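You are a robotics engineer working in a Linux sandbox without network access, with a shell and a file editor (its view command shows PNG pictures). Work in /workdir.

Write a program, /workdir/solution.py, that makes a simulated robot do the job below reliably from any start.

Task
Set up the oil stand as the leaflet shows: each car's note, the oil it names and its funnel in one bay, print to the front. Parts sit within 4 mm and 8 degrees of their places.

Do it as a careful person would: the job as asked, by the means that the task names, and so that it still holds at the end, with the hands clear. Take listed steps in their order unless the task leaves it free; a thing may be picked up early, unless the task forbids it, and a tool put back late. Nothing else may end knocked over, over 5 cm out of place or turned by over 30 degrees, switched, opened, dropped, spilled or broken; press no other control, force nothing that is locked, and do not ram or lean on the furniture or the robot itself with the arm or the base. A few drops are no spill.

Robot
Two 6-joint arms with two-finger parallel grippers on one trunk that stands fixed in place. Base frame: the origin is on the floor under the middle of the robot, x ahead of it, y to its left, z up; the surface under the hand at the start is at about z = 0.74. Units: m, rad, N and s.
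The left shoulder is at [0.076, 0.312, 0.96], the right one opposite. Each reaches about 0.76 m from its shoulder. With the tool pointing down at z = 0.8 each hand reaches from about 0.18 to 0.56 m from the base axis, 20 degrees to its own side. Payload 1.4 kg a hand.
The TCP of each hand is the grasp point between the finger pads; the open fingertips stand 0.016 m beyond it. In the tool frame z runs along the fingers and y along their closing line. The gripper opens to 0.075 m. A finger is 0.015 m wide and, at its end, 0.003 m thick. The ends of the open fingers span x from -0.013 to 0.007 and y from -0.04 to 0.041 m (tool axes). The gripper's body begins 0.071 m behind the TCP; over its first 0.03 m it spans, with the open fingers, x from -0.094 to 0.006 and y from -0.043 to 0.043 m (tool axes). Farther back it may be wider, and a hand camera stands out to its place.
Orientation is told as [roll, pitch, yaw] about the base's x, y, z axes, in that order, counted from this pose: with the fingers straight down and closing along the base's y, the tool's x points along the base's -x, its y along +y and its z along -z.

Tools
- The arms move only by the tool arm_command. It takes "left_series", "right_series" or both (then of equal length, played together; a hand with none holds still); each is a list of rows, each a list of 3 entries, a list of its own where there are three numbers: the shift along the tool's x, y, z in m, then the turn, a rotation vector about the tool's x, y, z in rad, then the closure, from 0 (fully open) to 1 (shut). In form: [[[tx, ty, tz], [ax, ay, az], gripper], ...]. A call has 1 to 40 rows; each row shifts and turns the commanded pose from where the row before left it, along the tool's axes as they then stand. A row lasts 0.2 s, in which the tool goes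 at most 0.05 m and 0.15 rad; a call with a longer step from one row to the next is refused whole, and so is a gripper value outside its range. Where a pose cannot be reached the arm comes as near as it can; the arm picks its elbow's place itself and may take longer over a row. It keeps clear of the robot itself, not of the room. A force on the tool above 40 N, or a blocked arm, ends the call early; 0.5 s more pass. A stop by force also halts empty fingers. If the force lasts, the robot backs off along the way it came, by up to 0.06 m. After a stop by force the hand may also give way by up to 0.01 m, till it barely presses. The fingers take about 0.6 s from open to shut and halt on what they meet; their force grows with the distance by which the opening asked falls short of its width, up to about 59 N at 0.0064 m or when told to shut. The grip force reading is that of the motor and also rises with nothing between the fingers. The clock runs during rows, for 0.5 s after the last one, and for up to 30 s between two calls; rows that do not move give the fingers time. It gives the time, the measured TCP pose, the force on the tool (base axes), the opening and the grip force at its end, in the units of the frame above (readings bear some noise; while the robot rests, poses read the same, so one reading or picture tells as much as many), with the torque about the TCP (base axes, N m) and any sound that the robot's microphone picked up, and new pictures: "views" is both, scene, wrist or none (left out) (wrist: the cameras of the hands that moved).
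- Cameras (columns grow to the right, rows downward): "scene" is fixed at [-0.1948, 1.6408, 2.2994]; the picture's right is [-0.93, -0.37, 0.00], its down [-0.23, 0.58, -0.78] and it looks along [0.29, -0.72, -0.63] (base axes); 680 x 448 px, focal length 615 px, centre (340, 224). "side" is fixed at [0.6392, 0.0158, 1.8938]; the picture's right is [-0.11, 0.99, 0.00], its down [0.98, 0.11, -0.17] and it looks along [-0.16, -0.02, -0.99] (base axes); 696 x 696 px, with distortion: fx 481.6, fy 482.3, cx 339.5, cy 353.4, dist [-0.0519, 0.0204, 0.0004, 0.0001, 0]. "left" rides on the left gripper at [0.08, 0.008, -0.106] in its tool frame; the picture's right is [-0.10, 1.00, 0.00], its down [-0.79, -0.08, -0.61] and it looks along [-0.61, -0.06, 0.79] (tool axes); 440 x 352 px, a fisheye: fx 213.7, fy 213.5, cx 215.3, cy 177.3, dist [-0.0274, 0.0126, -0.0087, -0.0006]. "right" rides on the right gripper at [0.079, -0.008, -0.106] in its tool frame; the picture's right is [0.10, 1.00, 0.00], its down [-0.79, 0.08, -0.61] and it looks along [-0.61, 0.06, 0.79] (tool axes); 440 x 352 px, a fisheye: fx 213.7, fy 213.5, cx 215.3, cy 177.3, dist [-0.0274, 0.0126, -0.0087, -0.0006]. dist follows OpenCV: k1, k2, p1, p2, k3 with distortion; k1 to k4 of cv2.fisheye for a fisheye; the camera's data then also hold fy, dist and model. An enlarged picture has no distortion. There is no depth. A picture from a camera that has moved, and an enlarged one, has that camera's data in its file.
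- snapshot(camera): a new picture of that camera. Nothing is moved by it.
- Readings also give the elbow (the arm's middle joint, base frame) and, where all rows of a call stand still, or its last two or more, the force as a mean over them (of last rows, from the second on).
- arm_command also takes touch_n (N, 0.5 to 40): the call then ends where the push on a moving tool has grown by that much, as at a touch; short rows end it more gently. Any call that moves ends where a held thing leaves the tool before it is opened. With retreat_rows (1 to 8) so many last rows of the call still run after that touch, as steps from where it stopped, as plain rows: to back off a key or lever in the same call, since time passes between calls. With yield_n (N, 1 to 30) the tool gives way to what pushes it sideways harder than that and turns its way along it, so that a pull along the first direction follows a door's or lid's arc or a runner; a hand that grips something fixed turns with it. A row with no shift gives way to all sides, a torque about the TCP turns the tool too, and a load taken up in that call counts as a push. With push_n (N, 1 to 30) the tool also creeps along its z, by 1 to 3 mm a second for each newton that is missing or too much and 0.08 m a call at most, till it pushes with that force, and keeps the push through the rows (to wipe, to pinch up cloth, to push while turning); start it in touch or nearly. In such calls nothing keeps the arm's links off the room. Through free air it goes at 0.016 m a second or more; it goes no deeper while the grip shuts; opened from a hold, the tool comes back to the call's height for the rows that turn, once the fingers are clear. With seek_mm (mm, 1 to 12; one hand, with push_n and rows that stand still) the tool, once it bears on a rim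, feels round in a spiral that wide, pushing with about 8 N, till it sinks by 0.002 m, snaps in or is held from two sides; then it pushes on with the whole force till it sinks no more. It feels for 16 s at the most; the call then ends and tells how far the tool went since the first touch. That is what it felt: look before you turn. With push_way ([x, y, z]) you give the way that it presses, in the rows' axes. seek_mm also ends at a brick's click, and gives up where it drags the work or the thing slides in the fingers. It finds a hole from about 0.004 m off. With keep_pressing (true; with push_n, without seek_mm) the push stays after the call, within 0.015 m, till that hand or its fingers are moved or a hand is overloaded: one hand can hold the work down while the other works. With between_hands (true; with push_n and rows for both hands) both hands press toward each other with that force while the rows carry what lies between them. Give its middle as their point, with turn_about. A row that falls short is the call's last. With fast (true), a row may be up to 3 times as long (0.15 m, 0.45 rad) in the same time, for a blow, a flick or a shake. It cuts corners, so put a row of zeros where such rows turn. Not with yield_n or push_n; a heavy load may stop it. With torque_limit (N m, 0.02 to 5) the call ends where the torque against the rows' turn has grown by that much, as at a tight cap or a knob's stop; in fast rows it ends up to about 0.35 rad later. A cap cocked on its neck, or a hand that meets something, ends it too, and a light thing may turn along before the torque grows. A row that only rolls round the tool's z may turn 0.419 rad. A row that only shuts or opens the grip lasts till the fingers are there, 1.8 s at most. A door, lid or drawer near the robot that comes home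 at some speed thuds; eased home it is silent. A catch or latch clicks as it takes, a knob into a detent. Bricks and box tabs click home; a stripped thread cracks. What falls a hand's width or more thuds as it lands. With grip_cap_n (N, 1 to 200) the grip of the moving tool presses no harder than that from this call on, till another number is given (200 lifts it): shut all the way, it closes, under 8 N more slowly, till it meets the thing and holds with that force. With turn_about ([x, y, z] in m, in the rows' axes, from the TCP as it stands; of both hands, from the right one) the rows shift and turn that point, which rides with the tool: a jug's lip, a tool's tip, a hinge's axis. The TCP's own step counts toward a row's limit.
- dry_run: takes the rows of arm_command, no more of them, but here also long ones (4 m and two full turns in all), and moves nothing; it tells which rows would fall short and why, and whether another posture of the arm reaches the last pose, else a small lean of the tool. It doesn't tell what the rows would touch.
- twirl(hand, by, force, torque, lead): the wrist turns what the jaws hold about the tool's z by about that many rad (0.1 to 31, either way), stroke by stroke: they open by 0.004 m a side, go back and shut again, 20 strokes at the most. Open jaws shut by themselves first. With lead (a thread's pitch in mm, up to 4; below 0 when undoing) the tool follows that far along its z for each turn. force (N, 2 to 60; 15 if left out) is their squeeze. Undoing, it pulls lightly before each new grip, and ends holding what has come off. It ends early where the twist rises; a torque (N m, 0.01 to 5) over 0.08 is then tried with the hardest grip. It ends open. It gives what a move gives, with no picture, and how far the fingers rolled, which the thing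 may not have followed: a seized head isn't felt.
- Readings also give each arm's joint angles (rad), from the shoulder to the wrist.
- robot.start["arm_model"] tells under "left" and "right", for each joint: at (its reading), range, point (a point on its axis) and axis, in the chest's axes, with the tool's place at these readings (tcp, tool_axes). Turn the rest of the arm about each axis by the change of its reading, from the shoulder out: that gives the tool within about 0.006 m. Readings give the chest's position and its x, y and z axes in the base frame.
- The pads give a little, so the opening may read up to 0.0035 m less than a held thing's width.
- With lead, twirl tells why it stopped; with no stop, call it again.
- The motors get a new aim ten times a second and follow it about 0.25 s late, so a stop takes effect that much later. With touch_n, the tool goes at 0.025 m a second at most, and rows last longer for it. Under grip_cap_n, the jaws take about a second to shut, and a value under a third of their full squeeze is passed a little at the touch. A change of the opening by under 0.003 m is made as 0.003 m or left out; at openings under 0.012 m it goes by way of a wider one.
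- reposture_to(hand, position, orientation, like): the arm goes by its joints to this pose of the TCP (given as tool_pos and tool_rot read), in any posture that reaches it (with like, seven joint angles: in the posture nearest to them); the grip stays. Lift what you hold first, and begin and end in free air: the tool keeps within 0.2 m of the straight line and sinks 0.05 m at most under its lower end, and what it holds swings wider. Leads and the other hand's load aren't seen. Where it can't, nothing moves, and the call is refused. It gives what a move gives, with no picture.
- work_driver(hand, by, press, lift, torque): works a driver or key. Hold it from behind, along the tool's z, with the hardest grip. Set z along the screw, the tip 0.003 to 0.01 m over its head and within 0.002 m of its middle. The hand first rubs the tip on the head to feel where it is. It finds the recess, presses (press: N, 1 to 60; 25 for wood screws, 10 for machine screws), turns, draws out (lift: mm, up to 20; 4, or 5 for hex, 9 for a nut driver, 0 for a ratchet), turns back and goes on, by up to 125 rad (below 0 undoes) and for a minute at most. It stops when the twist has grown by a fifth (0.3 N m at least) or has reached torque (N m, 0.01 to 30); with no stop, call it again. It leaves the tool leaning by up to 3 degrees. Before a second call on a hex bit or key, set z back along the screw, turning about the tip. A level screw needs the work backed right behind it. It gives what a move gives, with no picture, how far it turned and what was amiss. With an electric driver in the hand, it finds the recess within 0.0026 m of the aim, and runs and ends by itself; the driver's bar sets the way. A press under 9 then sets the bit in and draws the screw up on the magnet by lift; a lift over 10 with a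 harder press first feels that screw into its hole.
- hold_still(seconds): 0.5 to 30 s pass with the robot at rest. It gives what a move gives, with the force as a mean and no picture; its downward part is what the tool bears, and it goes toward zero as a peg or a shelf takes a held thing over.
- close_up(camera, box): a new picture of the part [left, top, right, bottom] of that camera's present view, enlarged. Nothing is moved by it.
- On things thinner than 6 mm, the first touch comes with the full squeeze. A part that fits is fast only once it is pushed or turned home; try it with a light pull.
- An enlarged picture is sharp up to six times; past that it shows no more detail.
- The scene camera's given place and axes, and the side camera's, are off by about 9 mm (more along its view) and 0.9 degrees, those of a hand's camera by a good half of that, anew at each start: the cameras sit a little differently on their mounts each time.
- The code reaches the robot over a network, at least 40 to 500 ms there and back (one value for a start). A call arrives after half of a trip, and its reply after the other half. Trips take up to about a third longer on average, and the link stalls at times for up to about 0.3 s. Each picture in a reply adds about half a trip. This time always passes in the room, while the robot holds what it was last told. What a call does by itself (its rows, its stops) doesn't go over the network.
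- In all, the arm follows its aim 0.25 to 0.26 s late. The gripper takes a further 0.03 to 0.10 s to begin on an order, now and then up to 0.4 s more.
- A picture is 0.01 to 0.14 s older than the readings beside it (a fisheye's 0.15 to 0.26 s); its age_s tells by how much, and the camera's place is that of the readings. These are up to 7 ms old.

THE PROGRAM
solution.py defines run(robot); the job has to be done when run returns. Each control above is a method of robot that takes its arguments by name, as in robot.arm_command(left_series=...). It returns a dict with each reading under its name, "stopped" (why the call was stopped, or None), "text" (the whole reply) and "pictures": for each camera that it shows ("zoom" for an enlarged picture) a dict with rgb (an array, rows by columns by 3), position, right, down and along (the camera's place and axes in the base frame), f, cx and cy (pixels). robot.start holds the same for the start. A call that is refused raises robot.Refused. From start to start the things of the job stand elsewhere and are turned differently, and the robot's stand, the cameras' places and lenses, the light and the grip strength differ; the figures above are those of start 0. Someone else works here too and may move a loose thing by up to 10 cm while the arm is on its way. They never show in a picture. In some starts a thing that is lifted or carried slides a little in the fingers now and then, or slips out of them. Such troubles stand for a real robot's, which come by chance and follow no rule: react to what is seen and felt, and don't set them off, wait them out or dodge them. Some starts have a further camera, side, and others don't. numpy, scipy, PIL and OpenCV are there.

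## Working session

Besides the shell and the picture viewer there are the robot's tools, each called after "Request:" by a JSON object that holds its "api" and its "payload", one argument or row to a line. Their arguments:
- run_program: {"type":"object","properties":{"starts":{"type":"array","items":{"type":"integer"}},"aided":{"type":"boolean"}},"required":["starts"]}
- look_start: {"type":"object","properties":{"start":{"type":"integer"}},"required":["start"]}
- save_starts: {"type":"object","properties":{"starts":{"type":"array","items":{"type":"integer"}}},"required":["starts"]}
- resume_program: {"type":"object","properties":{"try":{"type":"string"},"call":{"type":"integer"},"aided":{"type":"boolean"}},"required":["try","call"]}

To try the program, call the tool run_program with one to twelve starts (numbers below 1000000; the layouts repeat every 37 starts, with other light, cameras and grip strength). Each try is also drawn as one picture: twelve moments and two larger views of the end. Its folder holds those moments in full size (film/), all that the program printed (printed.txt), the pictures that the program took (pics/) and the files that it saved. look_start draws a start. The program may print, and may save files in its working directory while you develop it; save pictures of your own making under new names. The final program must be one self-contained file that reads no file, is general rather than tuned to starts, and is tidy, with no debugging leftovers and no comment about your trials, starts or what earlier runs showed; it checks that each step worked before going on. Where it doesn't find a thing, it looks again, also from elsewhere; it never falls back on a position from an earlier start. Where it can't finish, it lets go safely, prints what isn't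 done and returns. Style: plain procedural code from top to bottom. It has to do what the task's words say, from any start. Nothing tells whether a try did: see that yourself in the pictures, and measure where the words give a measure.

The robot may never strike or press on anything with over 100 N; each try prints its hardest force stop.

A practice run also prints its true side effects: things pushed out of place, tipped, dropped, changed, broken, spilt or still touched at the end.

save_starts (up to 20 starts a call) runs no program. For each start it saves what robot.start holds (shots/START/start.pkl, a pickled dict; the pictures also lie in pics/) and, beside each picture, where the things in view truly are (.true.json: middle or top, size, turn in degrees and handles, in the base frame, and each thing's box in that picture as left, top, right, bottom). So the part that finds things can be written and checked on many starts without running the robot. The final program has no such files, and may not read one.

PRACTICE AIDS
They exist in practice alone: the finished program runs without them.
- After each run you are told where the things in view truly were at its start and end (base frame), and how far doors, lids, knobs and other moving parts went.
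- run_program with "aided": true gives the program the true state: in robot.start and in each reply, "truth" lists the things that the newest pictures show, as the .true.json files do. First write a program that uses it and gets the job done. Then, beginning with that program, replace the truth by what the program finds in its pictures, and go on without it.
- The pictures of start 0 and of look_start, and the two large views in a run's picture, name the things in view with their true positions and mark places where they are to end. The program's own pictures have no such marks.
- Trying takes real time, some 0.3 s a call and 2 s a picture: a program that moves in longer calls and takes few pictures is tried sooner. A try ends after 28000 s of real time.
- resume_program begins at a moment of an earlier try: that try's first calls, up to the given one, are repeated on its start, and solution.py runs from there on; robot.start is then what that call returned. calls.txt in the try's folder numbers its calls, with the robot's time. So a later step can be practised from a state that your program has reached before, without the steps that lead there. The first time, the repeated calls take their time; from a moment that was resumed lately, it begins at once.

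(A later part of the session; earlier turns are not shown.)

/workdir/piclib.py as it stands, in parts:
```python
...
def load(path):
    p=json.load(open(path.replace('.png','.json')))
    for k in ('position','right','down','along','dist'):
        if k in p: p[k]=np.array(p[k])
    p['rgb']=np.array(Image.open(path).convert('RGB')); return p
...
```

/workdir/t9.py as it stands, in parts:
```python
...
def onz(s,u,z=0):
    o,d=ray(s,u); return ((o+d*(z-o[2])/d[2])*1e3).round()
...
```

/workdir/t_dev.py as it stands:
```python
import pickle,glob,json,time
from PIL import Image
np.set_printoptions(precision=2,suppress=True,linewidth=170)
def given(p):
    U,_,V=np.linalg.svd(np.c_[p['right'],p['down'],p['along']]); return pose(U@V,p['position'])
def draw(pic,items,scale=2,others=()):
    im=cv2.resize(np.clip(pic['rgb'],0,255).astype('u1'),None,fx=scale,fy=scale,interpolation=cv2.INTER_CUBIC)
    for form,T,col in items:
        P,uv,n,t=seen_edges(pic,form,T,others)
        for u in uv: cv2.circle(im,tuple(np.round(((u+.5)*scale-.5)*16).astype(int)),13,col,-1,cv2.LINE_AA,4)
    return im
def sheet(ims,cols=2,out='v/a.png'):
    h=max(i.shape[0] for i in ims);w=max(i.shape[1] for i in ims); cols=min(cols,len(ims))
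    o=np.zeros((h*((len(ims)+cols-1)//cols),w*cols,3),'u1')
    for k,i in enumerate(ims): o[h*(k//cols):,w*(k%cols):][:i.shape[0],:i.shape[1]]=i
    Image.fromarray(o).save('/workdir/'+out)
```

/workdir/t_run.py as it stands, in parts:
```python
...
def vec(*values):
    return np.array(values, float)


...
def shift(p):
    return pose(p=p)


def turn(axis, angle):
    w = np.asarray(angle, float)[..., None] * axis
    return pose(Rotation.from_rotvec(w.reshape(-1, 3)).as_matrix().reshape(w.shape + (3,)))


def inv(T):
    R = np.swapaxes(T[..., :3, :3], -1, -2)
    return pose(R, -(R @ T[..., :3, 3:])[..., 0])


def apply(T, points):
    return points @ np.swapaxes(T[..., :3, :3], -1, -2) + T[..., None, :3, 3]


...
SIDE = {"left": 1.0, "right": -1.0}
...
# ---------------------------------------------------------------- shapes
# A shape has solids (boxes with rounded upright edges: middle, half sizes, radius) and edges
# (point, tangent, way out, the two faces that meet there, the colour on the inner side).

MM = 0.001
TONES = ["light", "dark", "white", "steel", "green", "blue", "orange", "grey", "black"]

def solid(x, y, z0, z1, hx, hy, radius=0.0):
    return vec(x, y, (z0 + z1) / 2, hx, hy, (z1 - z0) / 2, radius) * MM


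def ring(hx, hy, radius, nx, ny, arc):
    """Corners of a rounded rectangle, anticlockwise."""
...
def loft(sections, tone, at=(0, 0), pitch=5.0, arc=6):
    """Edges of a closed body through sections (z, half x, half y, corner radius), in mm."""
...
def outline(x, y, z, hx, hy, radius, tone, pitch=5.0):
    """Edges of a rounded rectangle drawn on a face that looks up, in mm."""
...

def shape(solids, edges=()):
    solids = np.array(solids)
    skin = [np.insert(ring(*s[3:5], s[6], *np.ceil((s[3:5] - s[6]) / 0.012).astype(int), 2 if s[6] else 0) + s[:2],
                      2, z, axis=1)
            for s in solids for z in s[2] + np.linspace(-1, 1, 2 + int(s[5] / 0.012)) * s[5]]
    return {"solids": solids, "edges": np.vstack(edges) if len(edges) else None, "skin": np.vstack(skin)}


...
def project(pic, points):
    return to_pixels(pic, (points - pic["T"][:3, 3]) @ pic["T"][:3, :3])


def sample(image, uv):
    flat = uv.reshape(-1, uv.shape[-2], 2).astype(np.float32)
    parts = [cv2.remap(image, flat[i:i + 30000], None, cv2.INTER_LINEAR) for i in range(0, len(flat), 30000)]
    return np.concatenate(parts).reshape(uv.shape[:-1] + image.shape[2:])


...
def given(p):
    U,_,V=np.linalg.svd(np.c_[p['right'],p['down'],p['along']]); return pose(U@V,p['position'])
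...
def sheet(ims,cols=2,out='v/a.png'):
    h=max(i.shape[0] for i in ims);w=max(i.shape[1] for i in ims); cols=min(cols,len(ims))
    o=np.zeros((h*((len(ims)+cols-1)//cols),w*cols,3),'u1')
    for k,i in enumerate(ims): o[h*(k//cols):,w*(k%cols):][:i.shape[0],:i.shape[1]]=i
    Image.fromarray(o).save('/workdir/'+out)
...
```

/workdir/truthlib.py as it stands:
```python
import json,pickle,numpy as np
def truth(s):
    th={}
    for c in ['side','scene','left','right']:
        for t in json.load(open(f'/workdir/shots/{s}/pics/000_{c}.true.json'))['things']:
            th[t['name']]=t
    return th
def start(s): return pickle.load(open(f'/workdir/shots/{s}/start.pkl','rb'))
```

View /workdir/v/a.png

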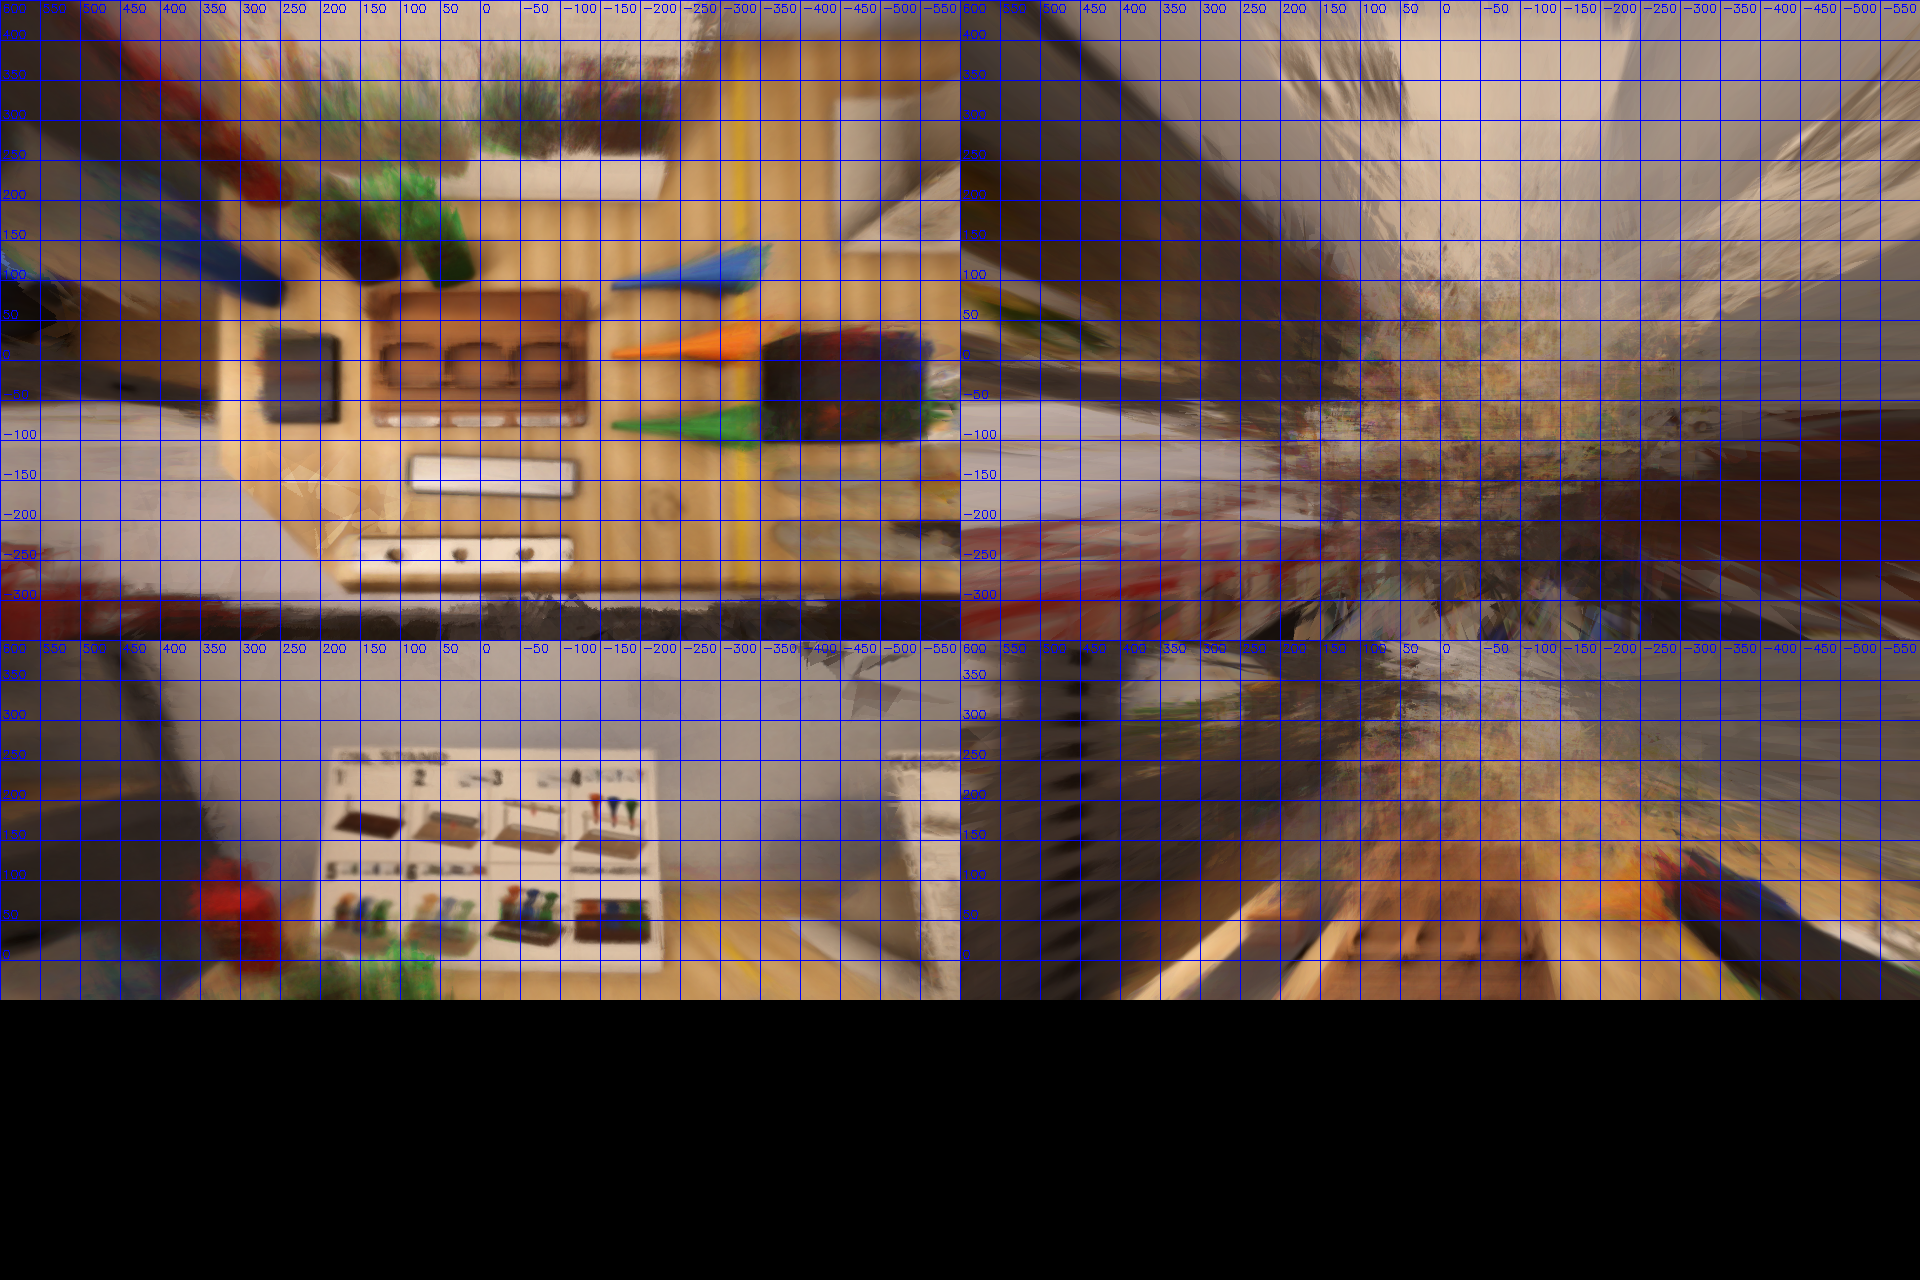

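```bash
cd /workdir && python - <<'EOF'
s=open('p_shapes.py').read()
head=s[:s.index('def shape(')]
head=head.replace('''# A shape has solids (boxes with rounded upright edges: middle, half sizes, radius) and edges
# (point, tangent, way out, the two faces that meet there, the colour on the inner side).
''','''# A shape has solids (boxes with rounded upright edges: middle, half sizes, radius), edges (point,
# tangent, way out, the two faces that meet there, the tone on the inner side) and marks (point,
# tone, weight: above zero where that tone should show, below zero where it should not).
''').replace('TONES = ["light", "dark", "white", "steel", "green", "blue", "orange", "grey", "black"]','TONES = ["light", "dark", "brown", "white", "steel", "green", "blue", "orange", "red", "grey", "black"]')
tail='''def disc(z, radius):
    return z, radius, radius, radius


def hoop(z, hx, hy, radius, pitch=16.0):
    """Points round a rounded rectangle at a height."""
    nx, ny = np.ceil(2 * vec(hx - radius, hy - radius) / pitch).astype(int)
    return np.insert(ring(hx, hy, radius, nx, ny, int(np.ceil(1.6 * radius / pitch))), 2, z, axis=1)


def marks(tone, weight, *points):
    points = np.vstack(points) * MM
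    return np.c_[points, np.tile(vec(TONES.index(tone), weight / len(points)), (len(points), 1))]


def shape(solids, edges, tints):
    skin = [hoop(z, *s[[3, 4, 6]], 0.01) + (*s[:2], 0)
            for s in solids for z in s[2] + np.linspace(-1, 1, 2 + int(s[5] / 0.008)) * s[5]]
    return {"solids": np.array(solids), "edges": np.vstack(edges), "marks": np.vstack(tints), "skin": np.vstack(skin)}


# The stand's frame is the frame of the whole job. It lies on the bench under the middle of the
# stand's plate, x points to the back. Every part's own frame is parallel to it once the part is set.
BAY = {"orange": 78.0, "blue": 0.0, "green": -78.0}
PLATE, SLOT_X, POCKET_X, RAIL_X, POST_Y, POST_TOP = 10.4, -60.5, -10.5, 49.5, 123.0, 108.4


def stand_shape():
    solids = [solid(0, 0, 0, PLATE, 82.3, 132, 6), solid(SLOT_X, 0, 0, 20.9, 9, 117),
              solid(POCKET_X, 0, 0, 27.7, 28.8, 117), solid(RAIL_X, 0, 0, 16, 31.3, 117)]
    edges = [loft([(0, 82.3, 132, 6), (PLATE, 82.3, 132, 6)], "dark", pitch=7),
             outline(SLOT_X, 0, 20.9, 8.85, 116.7, 2, "light", 9),
             outline(POCKET_X, 0, 27.7, 28.8, 116.7, 2, "light", 7),
             outline(RAIL_X, 0, 16, 31, 116.7, 2, "light", 9), outline(RAIL_X, 0, 16, 26.15, 104.3, 0, "dark", 7)]
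    for y in BAY.values():
        edges += [outline(SLOT_X, y, 20.9, 1.75, 35, 0, "dark", 7), outline(POCKET_X, y, 27.7, 22.5, 30.5, 0, "dark"),
                  outline(-76.5, y, PLATE, 5.6, 31, 0, "light", 4)]
    for side in (-1, 1):
        y = side * POST_Y
        solids += [solid(RAIL_X, y, 0, POST_TOP, 7, 7, 7), solid(RAIL_X, y, 0, 125.4, 4, 4, 4)]
        edges += [outline(RAIL_X, y, POST_TOP, 7, 7, 7, "white"), outline(-75.5, side * 124, 11.4, 6, 6, 6, "light")]
    inside = np.vstack([hoop(10, 79, 129, 6), hoop(10, 74, 124, 6), hoop(10, 60, 110, 6, 30)])
    tints = [marks("brown", 1, inside[(inside[:, 0] > -68) | (np.abs(np.abs(inside[:, 1]) - 39) < 7)]),
             marks("brown", -1, hoop(3, 87, 137, 9), hoop(0, 94, 144, 14, 24), hoop(0, 108, 158, 20, 30))]
    return {**shape(solids, edges, tints), "hides_itself": True}


def tray_shape():
    tints = [marks("steel", 1, hoop(9, 13, 92, 0, 14)), marks("steel", -1, hoop(9, 33, 112, 0, 20), hoop(9, 9, 124, 0, 250))]
    return shape([solid(0, 0, 0, 18, 24.5, 102.5, 6)], [outline(0, 0, 17.8, 23.8, 101.8, 6, "steel")], tints)


def rail_shape():
    holes = [(y, 10.45) for y in BAY.values()] + [(y, 4.6) for y in (-POST_Y, POST_Y)]
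    edges = [outline(0, 0, 12, 20, 133, 5.6, "white")] + [outline(0, y, 12, r, r, r, "dark") for y, r in holes]
    tints = [marks("white", 1, hoop(12, 15, 128, 0, 16)), marks("white", -0.7, hoop(6, 30, 143, 0, 24)),
             marks("white", -0.3, *[hoop(12, 4, 4, 0) + (0, y, 0) for y in BAY.values()])]
    return shape([solid(0, 0, 0, 12, 20, 133, 5.6)], edges, tints)


FUNNEL = [disc(0, 4.4), disc(85.5, 10), disc(142, 27.4)]


def funnel_shape(tone):
    """Its frame lies in the tip, z points to the mouth, the tab to -y."""
    def hoops(heights, grow, pitch):
        return [hoop(*disc(z, np.interp(z, *vec(*FUNNEL).T[:2]) + grow), pitch) for z in heights]
    solids = [solid(0, 0, low, *disc(high, r)) for low, high, r in
              ((0, 40, 6.5), (40, 88, 10), (88, 106, 15), (106, 124, 21), (124, 142, 28))]
    tints = [marks(tone, 1, *hoops((6, 25, 45, 65, 85), -4, 30), *hoops((105, 122, 137), -5, 16)),
             marks(tone, -1, *hoops((5, 35, 65, 90, 115, 138), 9, 30), [(0, 0, -10)] * 3, hoop(*disc(156, 20), 30))]
    return shape(solids + [solid(0, -32, 139, 142, 6.5, 6)], [loft(FUNNEL, tone, pitch=4, arc=8)], tints)


def bottle_shape(tone, cap):
    """Its label looks to -x."""
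    body = loft([(0, 17.5, 25.5, 10), (3.5, 21, 29, 12.5), (100, 21, 29, 12.5), (105, 20.1, 28, 11.5), disc(119.5, 10.5)], tone)
    body = body[((body[:, 9:12] * body[:, 12:15]).sum(1) > 0.3) & (body[:, 2] < 0.117) | (body[:, 2] < 1e-4)]
    solids = [solid(0, 0, 0, 106, 21, 29, 12), solid(0, 0, 106, 114, 17, 22, 12), solid(0, 0, 114, 146, 15, 15, 15)]
    tints = [marks(tone, 0.7, *[hoop(z, 16, 24, 10, 20) for z in (9, 45, 88, 100)]),
             marks(cap, 0.3, hoop(*disc(133, 10)), hoop(*disc(142, 10))),
             marks(tone, -0.7, *[hoop(z, 29, 37, 18, 30) for z in (2, 50, 100)]), marks(cap, -0.3, hoop(*disc(146, 24)))]
    return shape(solids, [body, loft([disc(128.5, 14.9), disc(145.3, 14.9)], cap, pitch=4)], tints)


def note_shape(tone):
    """Its print looks to -x."""
    def border(half, top, low):
        return [(0, y, top) for y in np.linspace(-half, half, 9)] + [(0, y, z) for y in (-half, half) for z in range(low, 46, 8)]
    edges = loft([(0, 1, 34, 0), (48, 1, 34, 0)], tone, pitch=3, arc=0)
    tints = [marks(tone, 1, border(32.3, 46.2, 14)), marks(tone, -1, border(40, 56, 20))]
    return shape([solid(0, 0, 0, 48, 1, 34)], [edges], tints)


def rack_shape():
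    tints = [marks("black", 1, hoop(12, 49, 37, 0, 12)), marks("black", -1, hoop(3, 64, 52, 0, 16))]
    return shape([solid(0, 0, 0, 14, 54, 42, 4)], [loft([(0, 54, 42, 4), (14, 54, 42, 4)], "black")], tints)


def neighbours():
    """Room to be kept out of: the bench, the two leaflets, the viscosity rig and the shelf."""
    def leaflet(x, y):
        return [(shift(vec(x, y, 0) * MM) @ turn(Y, 0.5), np.array([solid(25, 0, 0, 305, 25, 218)])),
                (np.eye(4), np.array([solid(x + 100, y, 0, 8, 100, 218)]))]
    rig = [solid(-185, -600, 0, 86, 85, 240), solid(-42, -412, 0, 57, 62, 61), solid(-130, -800, 0, 180, 160, 290)]
    shelf = shift(vec(-45, 435, 0) * MM) @ turn(Z, -0.285), np.array([solid(200, 400, -700, 1000, 215, 400)])
    return [(np.eye(4), np.array([solid(0, 0, -50, 0, 900, 1200)])), (np.eye(4), np.array(rig)), shelf,
            *leaflet(198, -10), *leaflet(132, -657)]
'''
open('p_shapes.py','w').write(head+tail)
EOF
cat > t11.py <<'EOF'
cal=pickle.load(open('v/cal.pkl','rb'))
def upright(t): return shift([*t['centre'][:2],t['foot_top_z'][0]])@turn(Z,np.radians(t['yaw']+90))
for run,D in cal.items():
    L=pickle.load(open(f'runs/{run}/log.pkl','rb')); tr={t['name']:t for t in L[0][2]['truth']}; n=tr['orange oil note']['centre']
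    S=shift([n[0]+0.0255,n[1]-0.215,0.74]); ls=[l for l in L if l[1] and l[1][-1] in('cal','calzoom')]
    def on(T,P): return apply(T,vec(*P)*MM)
    pts={'bench':on(S,[(x,y,0) for x,y in((-100,-150),(-30,-170),(50,-170),(-30,155),(-110,200),(-160,-280),(50,-280),(150,-200))]),
      'stand':on(S,[(x,y,10) for x in(-40,-10,20) for y in(-124,124)]+[(-10,39,27),(-10,-39,27),(55,0,10),(55,60,10),(55,-60,10)]),
      'tray':on(upright(tr['drip tray']),[(x,y,9) for x in(-8,0,8) for y in range(-80,81,20)]),
      'rail':on(upright(tr['funnel rail']),[(0,y,12) for y in(-105,-40,40,105)]),
      'grey':on(upright(tr['small grey oil bottle']),[(0,y,z) for y in(-15,0,15) for z in(90,100)]),
      'cap':on(upright(tr['small grey oil bottle']),[(0,0,137)]),
      'blueb':on(upright(tr['small blue oil bottle']),[(0,y,z) for y in(-15,0,15) for z in(90,100)]),
      'greenb':on(upright(tr['small green oil bottle']),[(0,y,z) for y in(-15,0,15) for z in(90,100)]),
      'red':on(S,[(210,262,95)]),'rack':on(S,[(-25+x,215+y,12) for x in(-50,-21,21) for y in(-38,38)])}
    for c in('orange','blue','green'):
        pts[c+'f']=on(shift(tr[f'small {c} funnel']['centre']),[(0,y,-4-y*.15) for y in(-50,-30,0,30)])
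        pts[c+'n']=on(shift(tr[f'{c} oil note']['centre']),[(0,y,22.5) for y in(-20,0,20)])
    for h in SIDE:
        col={k:[] for k in pts}
        for l,d in zip(ls,D):
            if d['h']!=h or d['kind']!='move': continue
            p=dict(list(l[2]['pictures'].values())[0]); p['T']=shift([.0055,0,0.0004])@d['cam']; im=p['rgb'].astype('f4')
            for k,P in pts.items():
                u=project(p,P); ok=(u[:,1]>5)&(u[:,1]<160)&(np.abs(u[:,0]-220)<180); col[k].append(sample(im,u[None])[0][ok])
        b=np.median(np.vstack(col['bench']),0); print(run,h,'bench',b)
        s=''
        for k,v in col.items():
            v=np.vstack(v)
            if len(v)<4: continue
            d=np.log(v+10)-np.log(b+10); f=np.c_[d[:,0]-d[:,1],d[:,2]-d[:,1],d[:,1]]
            q=np.percentile(f,[15,50,85],axis=0)
            s+='  %-7s'%k+' '.join('%+.2f(%.2f)'%(q[1,i],(q[2,i]-q[0,i])/2) for i in range(3))+('\n' if s.count('(')%12==9 else '')
        print(s)
EOF
cat p_geom.py p_shapes.py p_vision.py t_dev.py t11.py > t_run.py && python t_run.py
```

```text
007_start2 left bench [252.07 217.25 152.52]
  bench  -0.01(0.06) +0.00(0.06) -0.00(0.11)  stand  +0.29(0.07) -0.18(0.09) -0.61(0.23)  tray   -0.14(0.01) +0.33(0.03) +0.15(0.01)  rail   -0.14(0.00) +0.33(0.03) +0.15(0.01)
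  grey   -0.03(0.03) +0.13(0.03) -0.29(0.19)  cap    +0.11(0.19) -0.24(0.34) -0.10(0.30)  blueb  -0.71(0.14) +0.78(0.06) -0.53(0.22)  greenb -0.79(0.19) -0.39(0.21) -0.15(0.16)
  red    +1.26(0.05) +0.05(0.02) -1.34(0.11)  rack   -0.00(0.04) +0.22(0.03) -0.52(0.18)  orangef+0.06(0.12) -0.20(0.19) -0.05(0.13)  orangen+0.20(0.10) -0.06(0.11) -0.27(0.14)
  bluef  -0.43(0.04) +0.62(0.03) -0.23(0.08)  bluen  -0.28(0.12) +0.53(0.08) -0.38(0.13)  greenf -0.62(0.07) -0.25(0.09) -0.01(0.13)  greenn -0.38(0.10) -0.29(0.06) -0.29(0.08)

007_start2 right bench [220.53 181.26 123.78]
  bench  -0.01(0.03) -0.00(0.05) +0.00(0.08)  stand  +0.23(0.07) -0.17(0.12) -0.49(0.18)  tray   -0.14(0.03) +0.27(0.04) +0.19(0.11)  rail   -0.15(0.01) +0.28(0.02) +0.23(0.04)
  grey   -0.06(0.04) +0.13(0.04) -0.28(0.28)  cap    +0.17(0.07) -0.29(0.11) -0.13(0.13)  blueb  -0.72(0.11) +0.78(0.05) -0.52(0.22)  greenb -0.65(0.24) -0.29(0.26) -0.11(0.21)
  red    +0.95(0.20) +0.09(0.06) -1.04(0.29)  rack   +0.02(0.04) +0.19(0.05) -0.73(0.29)  orangef+0.13(0.11) -0.15(0.23) -0.09(0.14)  orangen+0.24(0.11) -0.13(0.11) -0.42(0.16)
  bluef  -0.41(0.09) +0.61(0.06) -0.28(0.13)  bluen  -0.21(0.09) +0.48(0.11) -0.51(0.22)  greenf -0.57(0.22) -0.23(0.33) -0.09(1.34)  greenn -0.28(0.09) -0.27(0.11) -0.38(0.14)

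007_start6 left bench [229.21 192.82 132.82]
  bench  +0.00(0.04) +0.00(0.06) -0.00(0.12)  stand  +0.28(0.07) -0.18(0.10) -0.61(0.24)  tray   -0.16(0.03) +0.33(0.03) +0.23(0.07)  rail   -0.15(0.02) +0.30(0.04) +0.23(0.04)
  grey   -0.03(0.04) +0.14(0.05) -0.34(0.23)  cap    +0.21(0.23) -0.36(0.50) -0.14(0.33)  blueb  -0.63(0.17) +0.77(0.09) -0.49(0.22)  greenb -0.50(0.23) -0.13(0.23) -0.02(0.19)
  rack   -0.03(0.04) +0.24(0.07) -0.58(0.23)  orangef+0.15(0.06) -0.21(0.10) -0.06(0.06)  orangen+0.27(0.07) -0.18(0.13) -0.36(0.14)  bluef  -0.44(0.06) +0.63(0.03) -0.23(0.08)
  bluen  -0.33(0.13) +0.58(0.08) -0.40(0.15)  greenf -0.65(0.05) -0.26(0.08) -0.01(0.09)  greenn -0.44(0.13) -0.34(0.10) -0.39(0.11)
007_start6 right bench [225.16 191.06 133.59]
  bench  -0.00(0.05) +0.00(0.08) +0.00(0.10)  stand  +0.26(0.07) -0.18(0.11) -0.57(0.18)  tray   -0.14(0.03) +0.31(0.04) +0.18(0.08)  rail   -0.15(0.01) +0.31(0.01) +0.21(0.04)
  grey   -0.01(0.05) +0.09(0.06) -0.49(0.28)  cap    +0.21(0.14) -0.34(0.21) -0.18(0.22)  blueb  -0.52(0.11) +0.68(0.08) -0.44(0.29)  greenb -0.64(0.24) -0.27(0.26) -0.08(0.17)
  red    +0.84(0.30) +0.13(0.13) -0.95(0.09)  rack   +0.00(0.03) +0.19(0.06) -0.79(0.33)  orangef+0.10(0.07) -0.09(0.18) -0.02(0.08)  orangen+0.20(0.10) -0.12(0.12) -0.35(0.19)
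  bluef  -0.43(0.09) +0.64(0.05) -0.25(0.11)  bluen  -0.17(0.09) +0.43(0.11) -0.42(0.22)  greenf -0.61(0.15) -0.28(0.15) -0.02(0.11)  greenn -0.23(0.07) -0.20(0.09) -0.33(0.13)

007_start27 left bench [213.38 166.93 110.31]
  bench  -0.00(0.04) +0.00(0.05) +0.00(0.18)  stand  +0.26(0.08) -0.08(0.11) -0.62(0.31)  tray   -0.15(0.05) +0.31(0.04) +0.22(0.16)  rail   -0.17(0.05) +0.28(0.03) +0.32(0.08)
  grey   -0.06(0.01) +0.16(0.02) -0.38(0.09)  blueb  -0.74(0.11) +0.93(0.06) -0.63(0.11)  greenb -1.08(0.08) -0.51(0.06) -0.20(0.19)  rack   -0.07(0.03) +0.29(0.03) -0.56(0.31)
  orangef+0.24(0.09) -0.47(0.17) -0.08(0.11)  orangen+0.17(0.10) -0.11(0.11) -0.21(0.14)  bluef  -0.49(0.07) +0.73(0.04) -0.27(0.13)  bluen  -0.28(0.10) +0.59(0.09) -0.38(0.16)
  greenf -0.74(0.06) -0.26(0.10) +0.01(0.15)  greenn -0.42(0.08) -0.20(0.08) -0.24(0.15)
007_start27 right bench [204.77 156.98 104.01]
  bench  -0.00(0.03) -0.00(0.04) -0.00(0.11)  stand  +0.24(0.07) -0.10(0.11) -0.56(0.22)  tray   -0.16(0.05) +0.31(0.04) +0.29(0.19)  rail   -0.14(0.01) +0.26(0.01) +0.25(0.08)
  grey   -0.06(0.03) +0.14(0.04) -0.44(0.25)  cap    +0.47(0.17) -0.89(0.28) -0.47(0.32)  blueb  -0.64(0.07) +0.89(0.07) -0.68(0.39)  greenb -0.99(0.11) -0.49(0.07) -0.19(0.18)
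  red    +1.07(0.06) +0.18(0.03) -1.28(0.13)  rack   -0.05(0.04) +0.25(0.07) -0.86(0.27)  orangef+0.23(0.08) -0.38(0.18) -0.08(0.13)  orangen+0.18(0.12) -0.13(0.10) -0.39(0.23)
  bluef  -0.46(0.06) +0.71(0.04) -0.21(0.10)  bluen  -0.15(0.09) +0.44(0.16) -0.37(0.27)  greenf -0.70(0.16) -0.27(0.16) -0.01(0.11)  greenn -0.24(0.14) -0.17(0.07) -0.41(0.20)
```

```bash
cd /workdir && python - <<'EOF'
from truthlib import *
R=[]
for s in range(37):
    t=truth(s); n=t['orange oil note']['centre']
    R.append((t['funnel rail']['centre'][0],s,n[0]+.0255,t['funnel rail']['centre'][1],t['funnel rail']['yaw'],t['drip tray']['centre'][:2]))
for r in sorted(R)[:8]: print(r)
for s in range(0,49,1):
    st=start(s); p=st['pictures']['left']; im=p['rgb'].astype(float).max(2)
    H,W=im.shape; yy,xx=np.mgrid[:H,:W]; r=np.hypot(xx+.5-p['cx'],yy+.5-p['cy']); m=[np.percentile(im[(r>a)&(r<a+2)],90) for a in range(200,260,2)]
    edge=200+2*int(np.argmax(np.array(m)<20))
    if s%6==0: print(s,H,W,round(p['f']),edge,list(st['pictures']))
lo=[(s,h,np.round(start(s)[h+'_tool_pos'],2).tolist(),np.round(start(s)[h+'_tool_rot'],1).tolist()) for s in range(49) for h in('left','right') if start(s)[h+'_tool_pos'][2]<0.99 or abs(start(s)[h+'_tool_pos'][1])<0.4]
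for l in lo: print(l)
print([k for k in start(0)])
EOF
cat > t9b.py <<'EOF'
def onzb(s,u,z):
    n=truth(s)['orange oil note']['centre']; return onz(s,u,z-.74)+[n[0]*1e3+25.5,n[1]*1e3-215,740]
for z in (.84,.86,.88,.90): print(z,onzb(0,(177,208),z),onzb(0,(544,247),z),onzb(12,(47,352),z),onzb(8,(0,385),z),onzb(8,(527,696),z))
ims=[cv2.resize(start(0)['pictures']['side']['rgb'][170:280,440:580],None,fx=5,fy=5),cv2.resize(start(0)['pictures']['scene']['rgb'][290:400,360:500],None,fx=5,fy=5)]
sheet(ims)
EOF
cat p_geom.py p_shapes.py p_vision.py t_dev.py <(sed '/^print(.leaf.,/,$d' t9.py) t9b.py > t_run.py && python t_run.py
```

```text
(0.195, 1, 0.4355, 0.021, -92.0, [0.292, 0.068])
(0.195, 16, 0.4355, 0.013, -92.0, [0.307, 0.246])
(0.197, 24, 0.4355, 0.029, -89.0, [0.29, 0.076])
(0.198, 27, 0.4355, 0.121, -90.0, [0.292, 0.084])
(0.204, 7, 0.4355, 0.037, -98.0, [0.289, 0.045])
(0.209, 3, 0.4355, 0.172, -100.0, [0.31, 0.123])
(0.209, 33, 0.4355, 0.039, -99.0, [0.301, 0.158])
(0.214, 8, 0.4355, -0.061, 98.0, [0.3, 0.06])
0 352 440 214 234 ['scene', 'right', 'left', 'side']
6 352 440 214 234 ['scene', 'right', 'left', 'side']
12 352 440 214 234 ['scene', 'right', 'left', 'side']
18 352 440 214 232 ['scene', 'right', 'left', 'side']
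24 352 440 214 234 ['scene', 'right', 'left', 'side']
30 352 440 214 234 ['scene', 'right', 'left', 'side']
36 352 440 214 234 ['scene', 'right', 'left', 'side']
42 352 440 214 232 ['scene', 'right', 'left', 'side']
48 352 440 214 234 ['scene', 'right', 'left', 'side']
(1, 'left', [0.29, 0.17, 1.01], [-0.0, 0.0, -0.0])
(1, 'right', [0.26, -0.07, 1.01], [-0.0, 0.0, 0.0])
(2, 'left', [0.3, 0.16, 1.01], [0.0, 0.0, 0.0])
(3, 'left', [0.32, 0.23, 1.01], [0.0, 0.0, 0.0])
(3, 'right', [0.27, -0.04, 1.01], [-0.0, 0.0, 0.0])
(4, 'left', [0.29, 0.17, 1.01], [0.0, -0.0, -0.0])
(13, 'left', [0.28, 0.18, 1.01], [0.0, -0.0, 0.0])
(15, 'left', [0.32, 0.23, 1.01], [0.0, -0.0, 0.0])
(16, 'right', [0.27, -0.03, 1.01], [0.0, -0.0, 0.0])
(17, 'left', [0.28, 0.18, 1.01], [0.0, 0.0, -0.0])
(18, 'right', [0.27, -0.04, 1.01], [0.0, 0.0, 0.0])
(21, 'left', [0.28, 0.18, 1.01], [0.0, -0.0, -0.0])
(21, 'right', [0.27, -0.06, 1.01], [0.0, 0.0, 0.0])
(22, 'left', [0.3, 0.16, 1.01], [0.0, -0.0, -0.0])
(22, 'right', [0.27, -0.05, 1.01], [0.0, 0.0, 0.0])
(24, 'left', [0.29, 0.16, 1.01], [-0.0, 0.0, -0.0])
(25, 'left', [0.28, 0.18, 1.01], [0.0, 0.0, -0.0])
(27, 'left', [0.32, 0.23, 1.01], [0.0, -0.0, -0.0])
(27, 'right', [0.27, -0.03, 1.01], [-0.0, 0.0, 0.0])
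(28, 'left', [0.28, 0.18, 1.01], [0.0, 0.0, -0.0])
(28, 'right', [0.27, -0.05, 1.01], [-0.0, 0.0, 0.0])
(29, 'left', [0.29, 0.16, 1.01], [-0.0, -0.0, -0.0])
(29, 'right', [0.27, -0.05, 1.01], [0.0, 0.0, 0.0])
(30, 'right', [0.28, -0.02, 1.01], [0.0, -0.0, -0.0])
(31, 'left', [0.28, 0.18, 1.01], [0.0, -0.0, -0.0])
(31, 'right', [0.27, -0.04, 1.01], [0.0, -0.0, 0.0])
(34, 'left', [0.32, 0.24, 1.01], [0.0, 0.0, -0.0])
(36, 'left', [0.31, 0.13, 1.01], [-0.0, 0.0, -0.0])
(36, 'right', [0.26, -0.07, 1.01], [-0.0, -0.0, 0.0])
(38, 'left', [0.29, 0.17, 1.01], [0.0, 0.0, -0.0])
(40, 'left', [0.31, 0.25, 1.01], [0.0, 0.0, -0.0])
(40, 'right', [0.39, -0.3, 0.88], [-0.0, 0.0, 0.0])
(41, 'right', [0.26, -0.09, 1.01], [0.0, 0.0, 0.0])
(44, 'left', [0.3, 0.15, 1.01], [-0.0, 0.0, 0.0])
(44, 'right', [0.26, -0.09, 1.01], [-0.0, -0.0, 0.0])
(47, 'right', [0.26, -0.1, 1.01], [-0.0, -0.0, 0.0])
['stopped', 'text', 'clock', 'left_tool_pos', 'left_tool_rot', 'left_contact_force', 'left_torque', 'left_gripper_width', 'left_grasp_force', 'left_joint angles', 'left_elbow', 'right_tool_pos', 'right_tool_rot', 'right_contact_force', 'right_torque', 'right_gripper_width', 'right_grasp_force', 'right_joint angles', 'right_elbow', 'chest position', 'chest axes', 'pictures', 'arm_model']
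0.5868505012251055
0.7654421330754121
0.785763408325829
0.84 [ 164.5 -433.   840. ] [165.5 436.  840. ] [-84.5 445.  840. ] [136.5 381.  840. ] [ 121.5 -478.   840. ]
0.86 [ 173.5 -425.   860. ] [174.5 428.  860. ] [-78.5 432.  860. ] [135.5 370.  860. ] [ 121.5 -473.   860. ]
0.88 [ 182.5 -417.   880. ] [183.5 420.  880. ] [-73.5 420.  880. ] [135.5 358.  880. ] [ 121.5 -467.   880. ]
0.9 [ 191.5 -408.   900. ] [192.5 412.  900. ] [-67.5 408.  900. ] [134.5 346.  900. ] [ 120.5 -462.   900. ]
```

View /workdir/v/a.png

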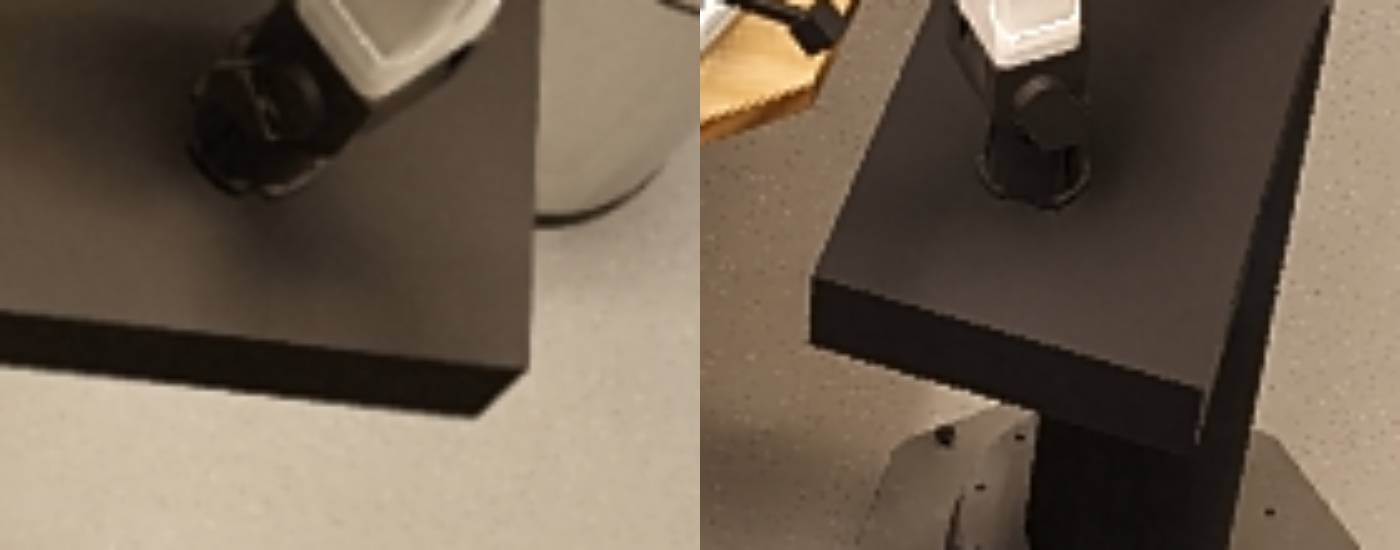

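```bash
cd /workdir && cat > t12.py <<'EOF'
from truthlib import *
ims=[]
xs=np.arange(.4,-.15,-.002); ys=np.arange(.5,-.5,-.002); A,B=np.meshgrid(xs,ys,indexing='ij')
for s in (0,37,1,38,16,24,27,8,45,2,39,6):
    p=start(s)['pictures']['side']; K=np.array([[p['f'],0,p['cx']],[0,p.get('fy',p['f']),p['cy']],[0,0,1]])
    P=apply(inv(given(p)),np.stack([A,B,0*A+.893],-1).reshape(-1,3))
    u=cv2.projectPoints(P,np.zeros(3),np.zeros(3),K,np.array(p['dist'],float))[0].reshape(A.shape+(2,)).astype('f4')
    im=cv2.remap(p['rgb'],u,None,cv2.INTER_LINEAR)
    for x in (.2,.15,.1): i=int((.4-x)/.002); cv2.line(im,(0,i),(500,i),(0,0,255))
    cv2.putText(im,str(s),(5,20),0,.6,(255,0,255),2); ims.append(im)
sheet(ims,4)
EOF
cat p_geom.py p_shapes.py p_vision.py t_dev.py t12.py > t_run.py && python t_run.py
```

```text
(no output)
```

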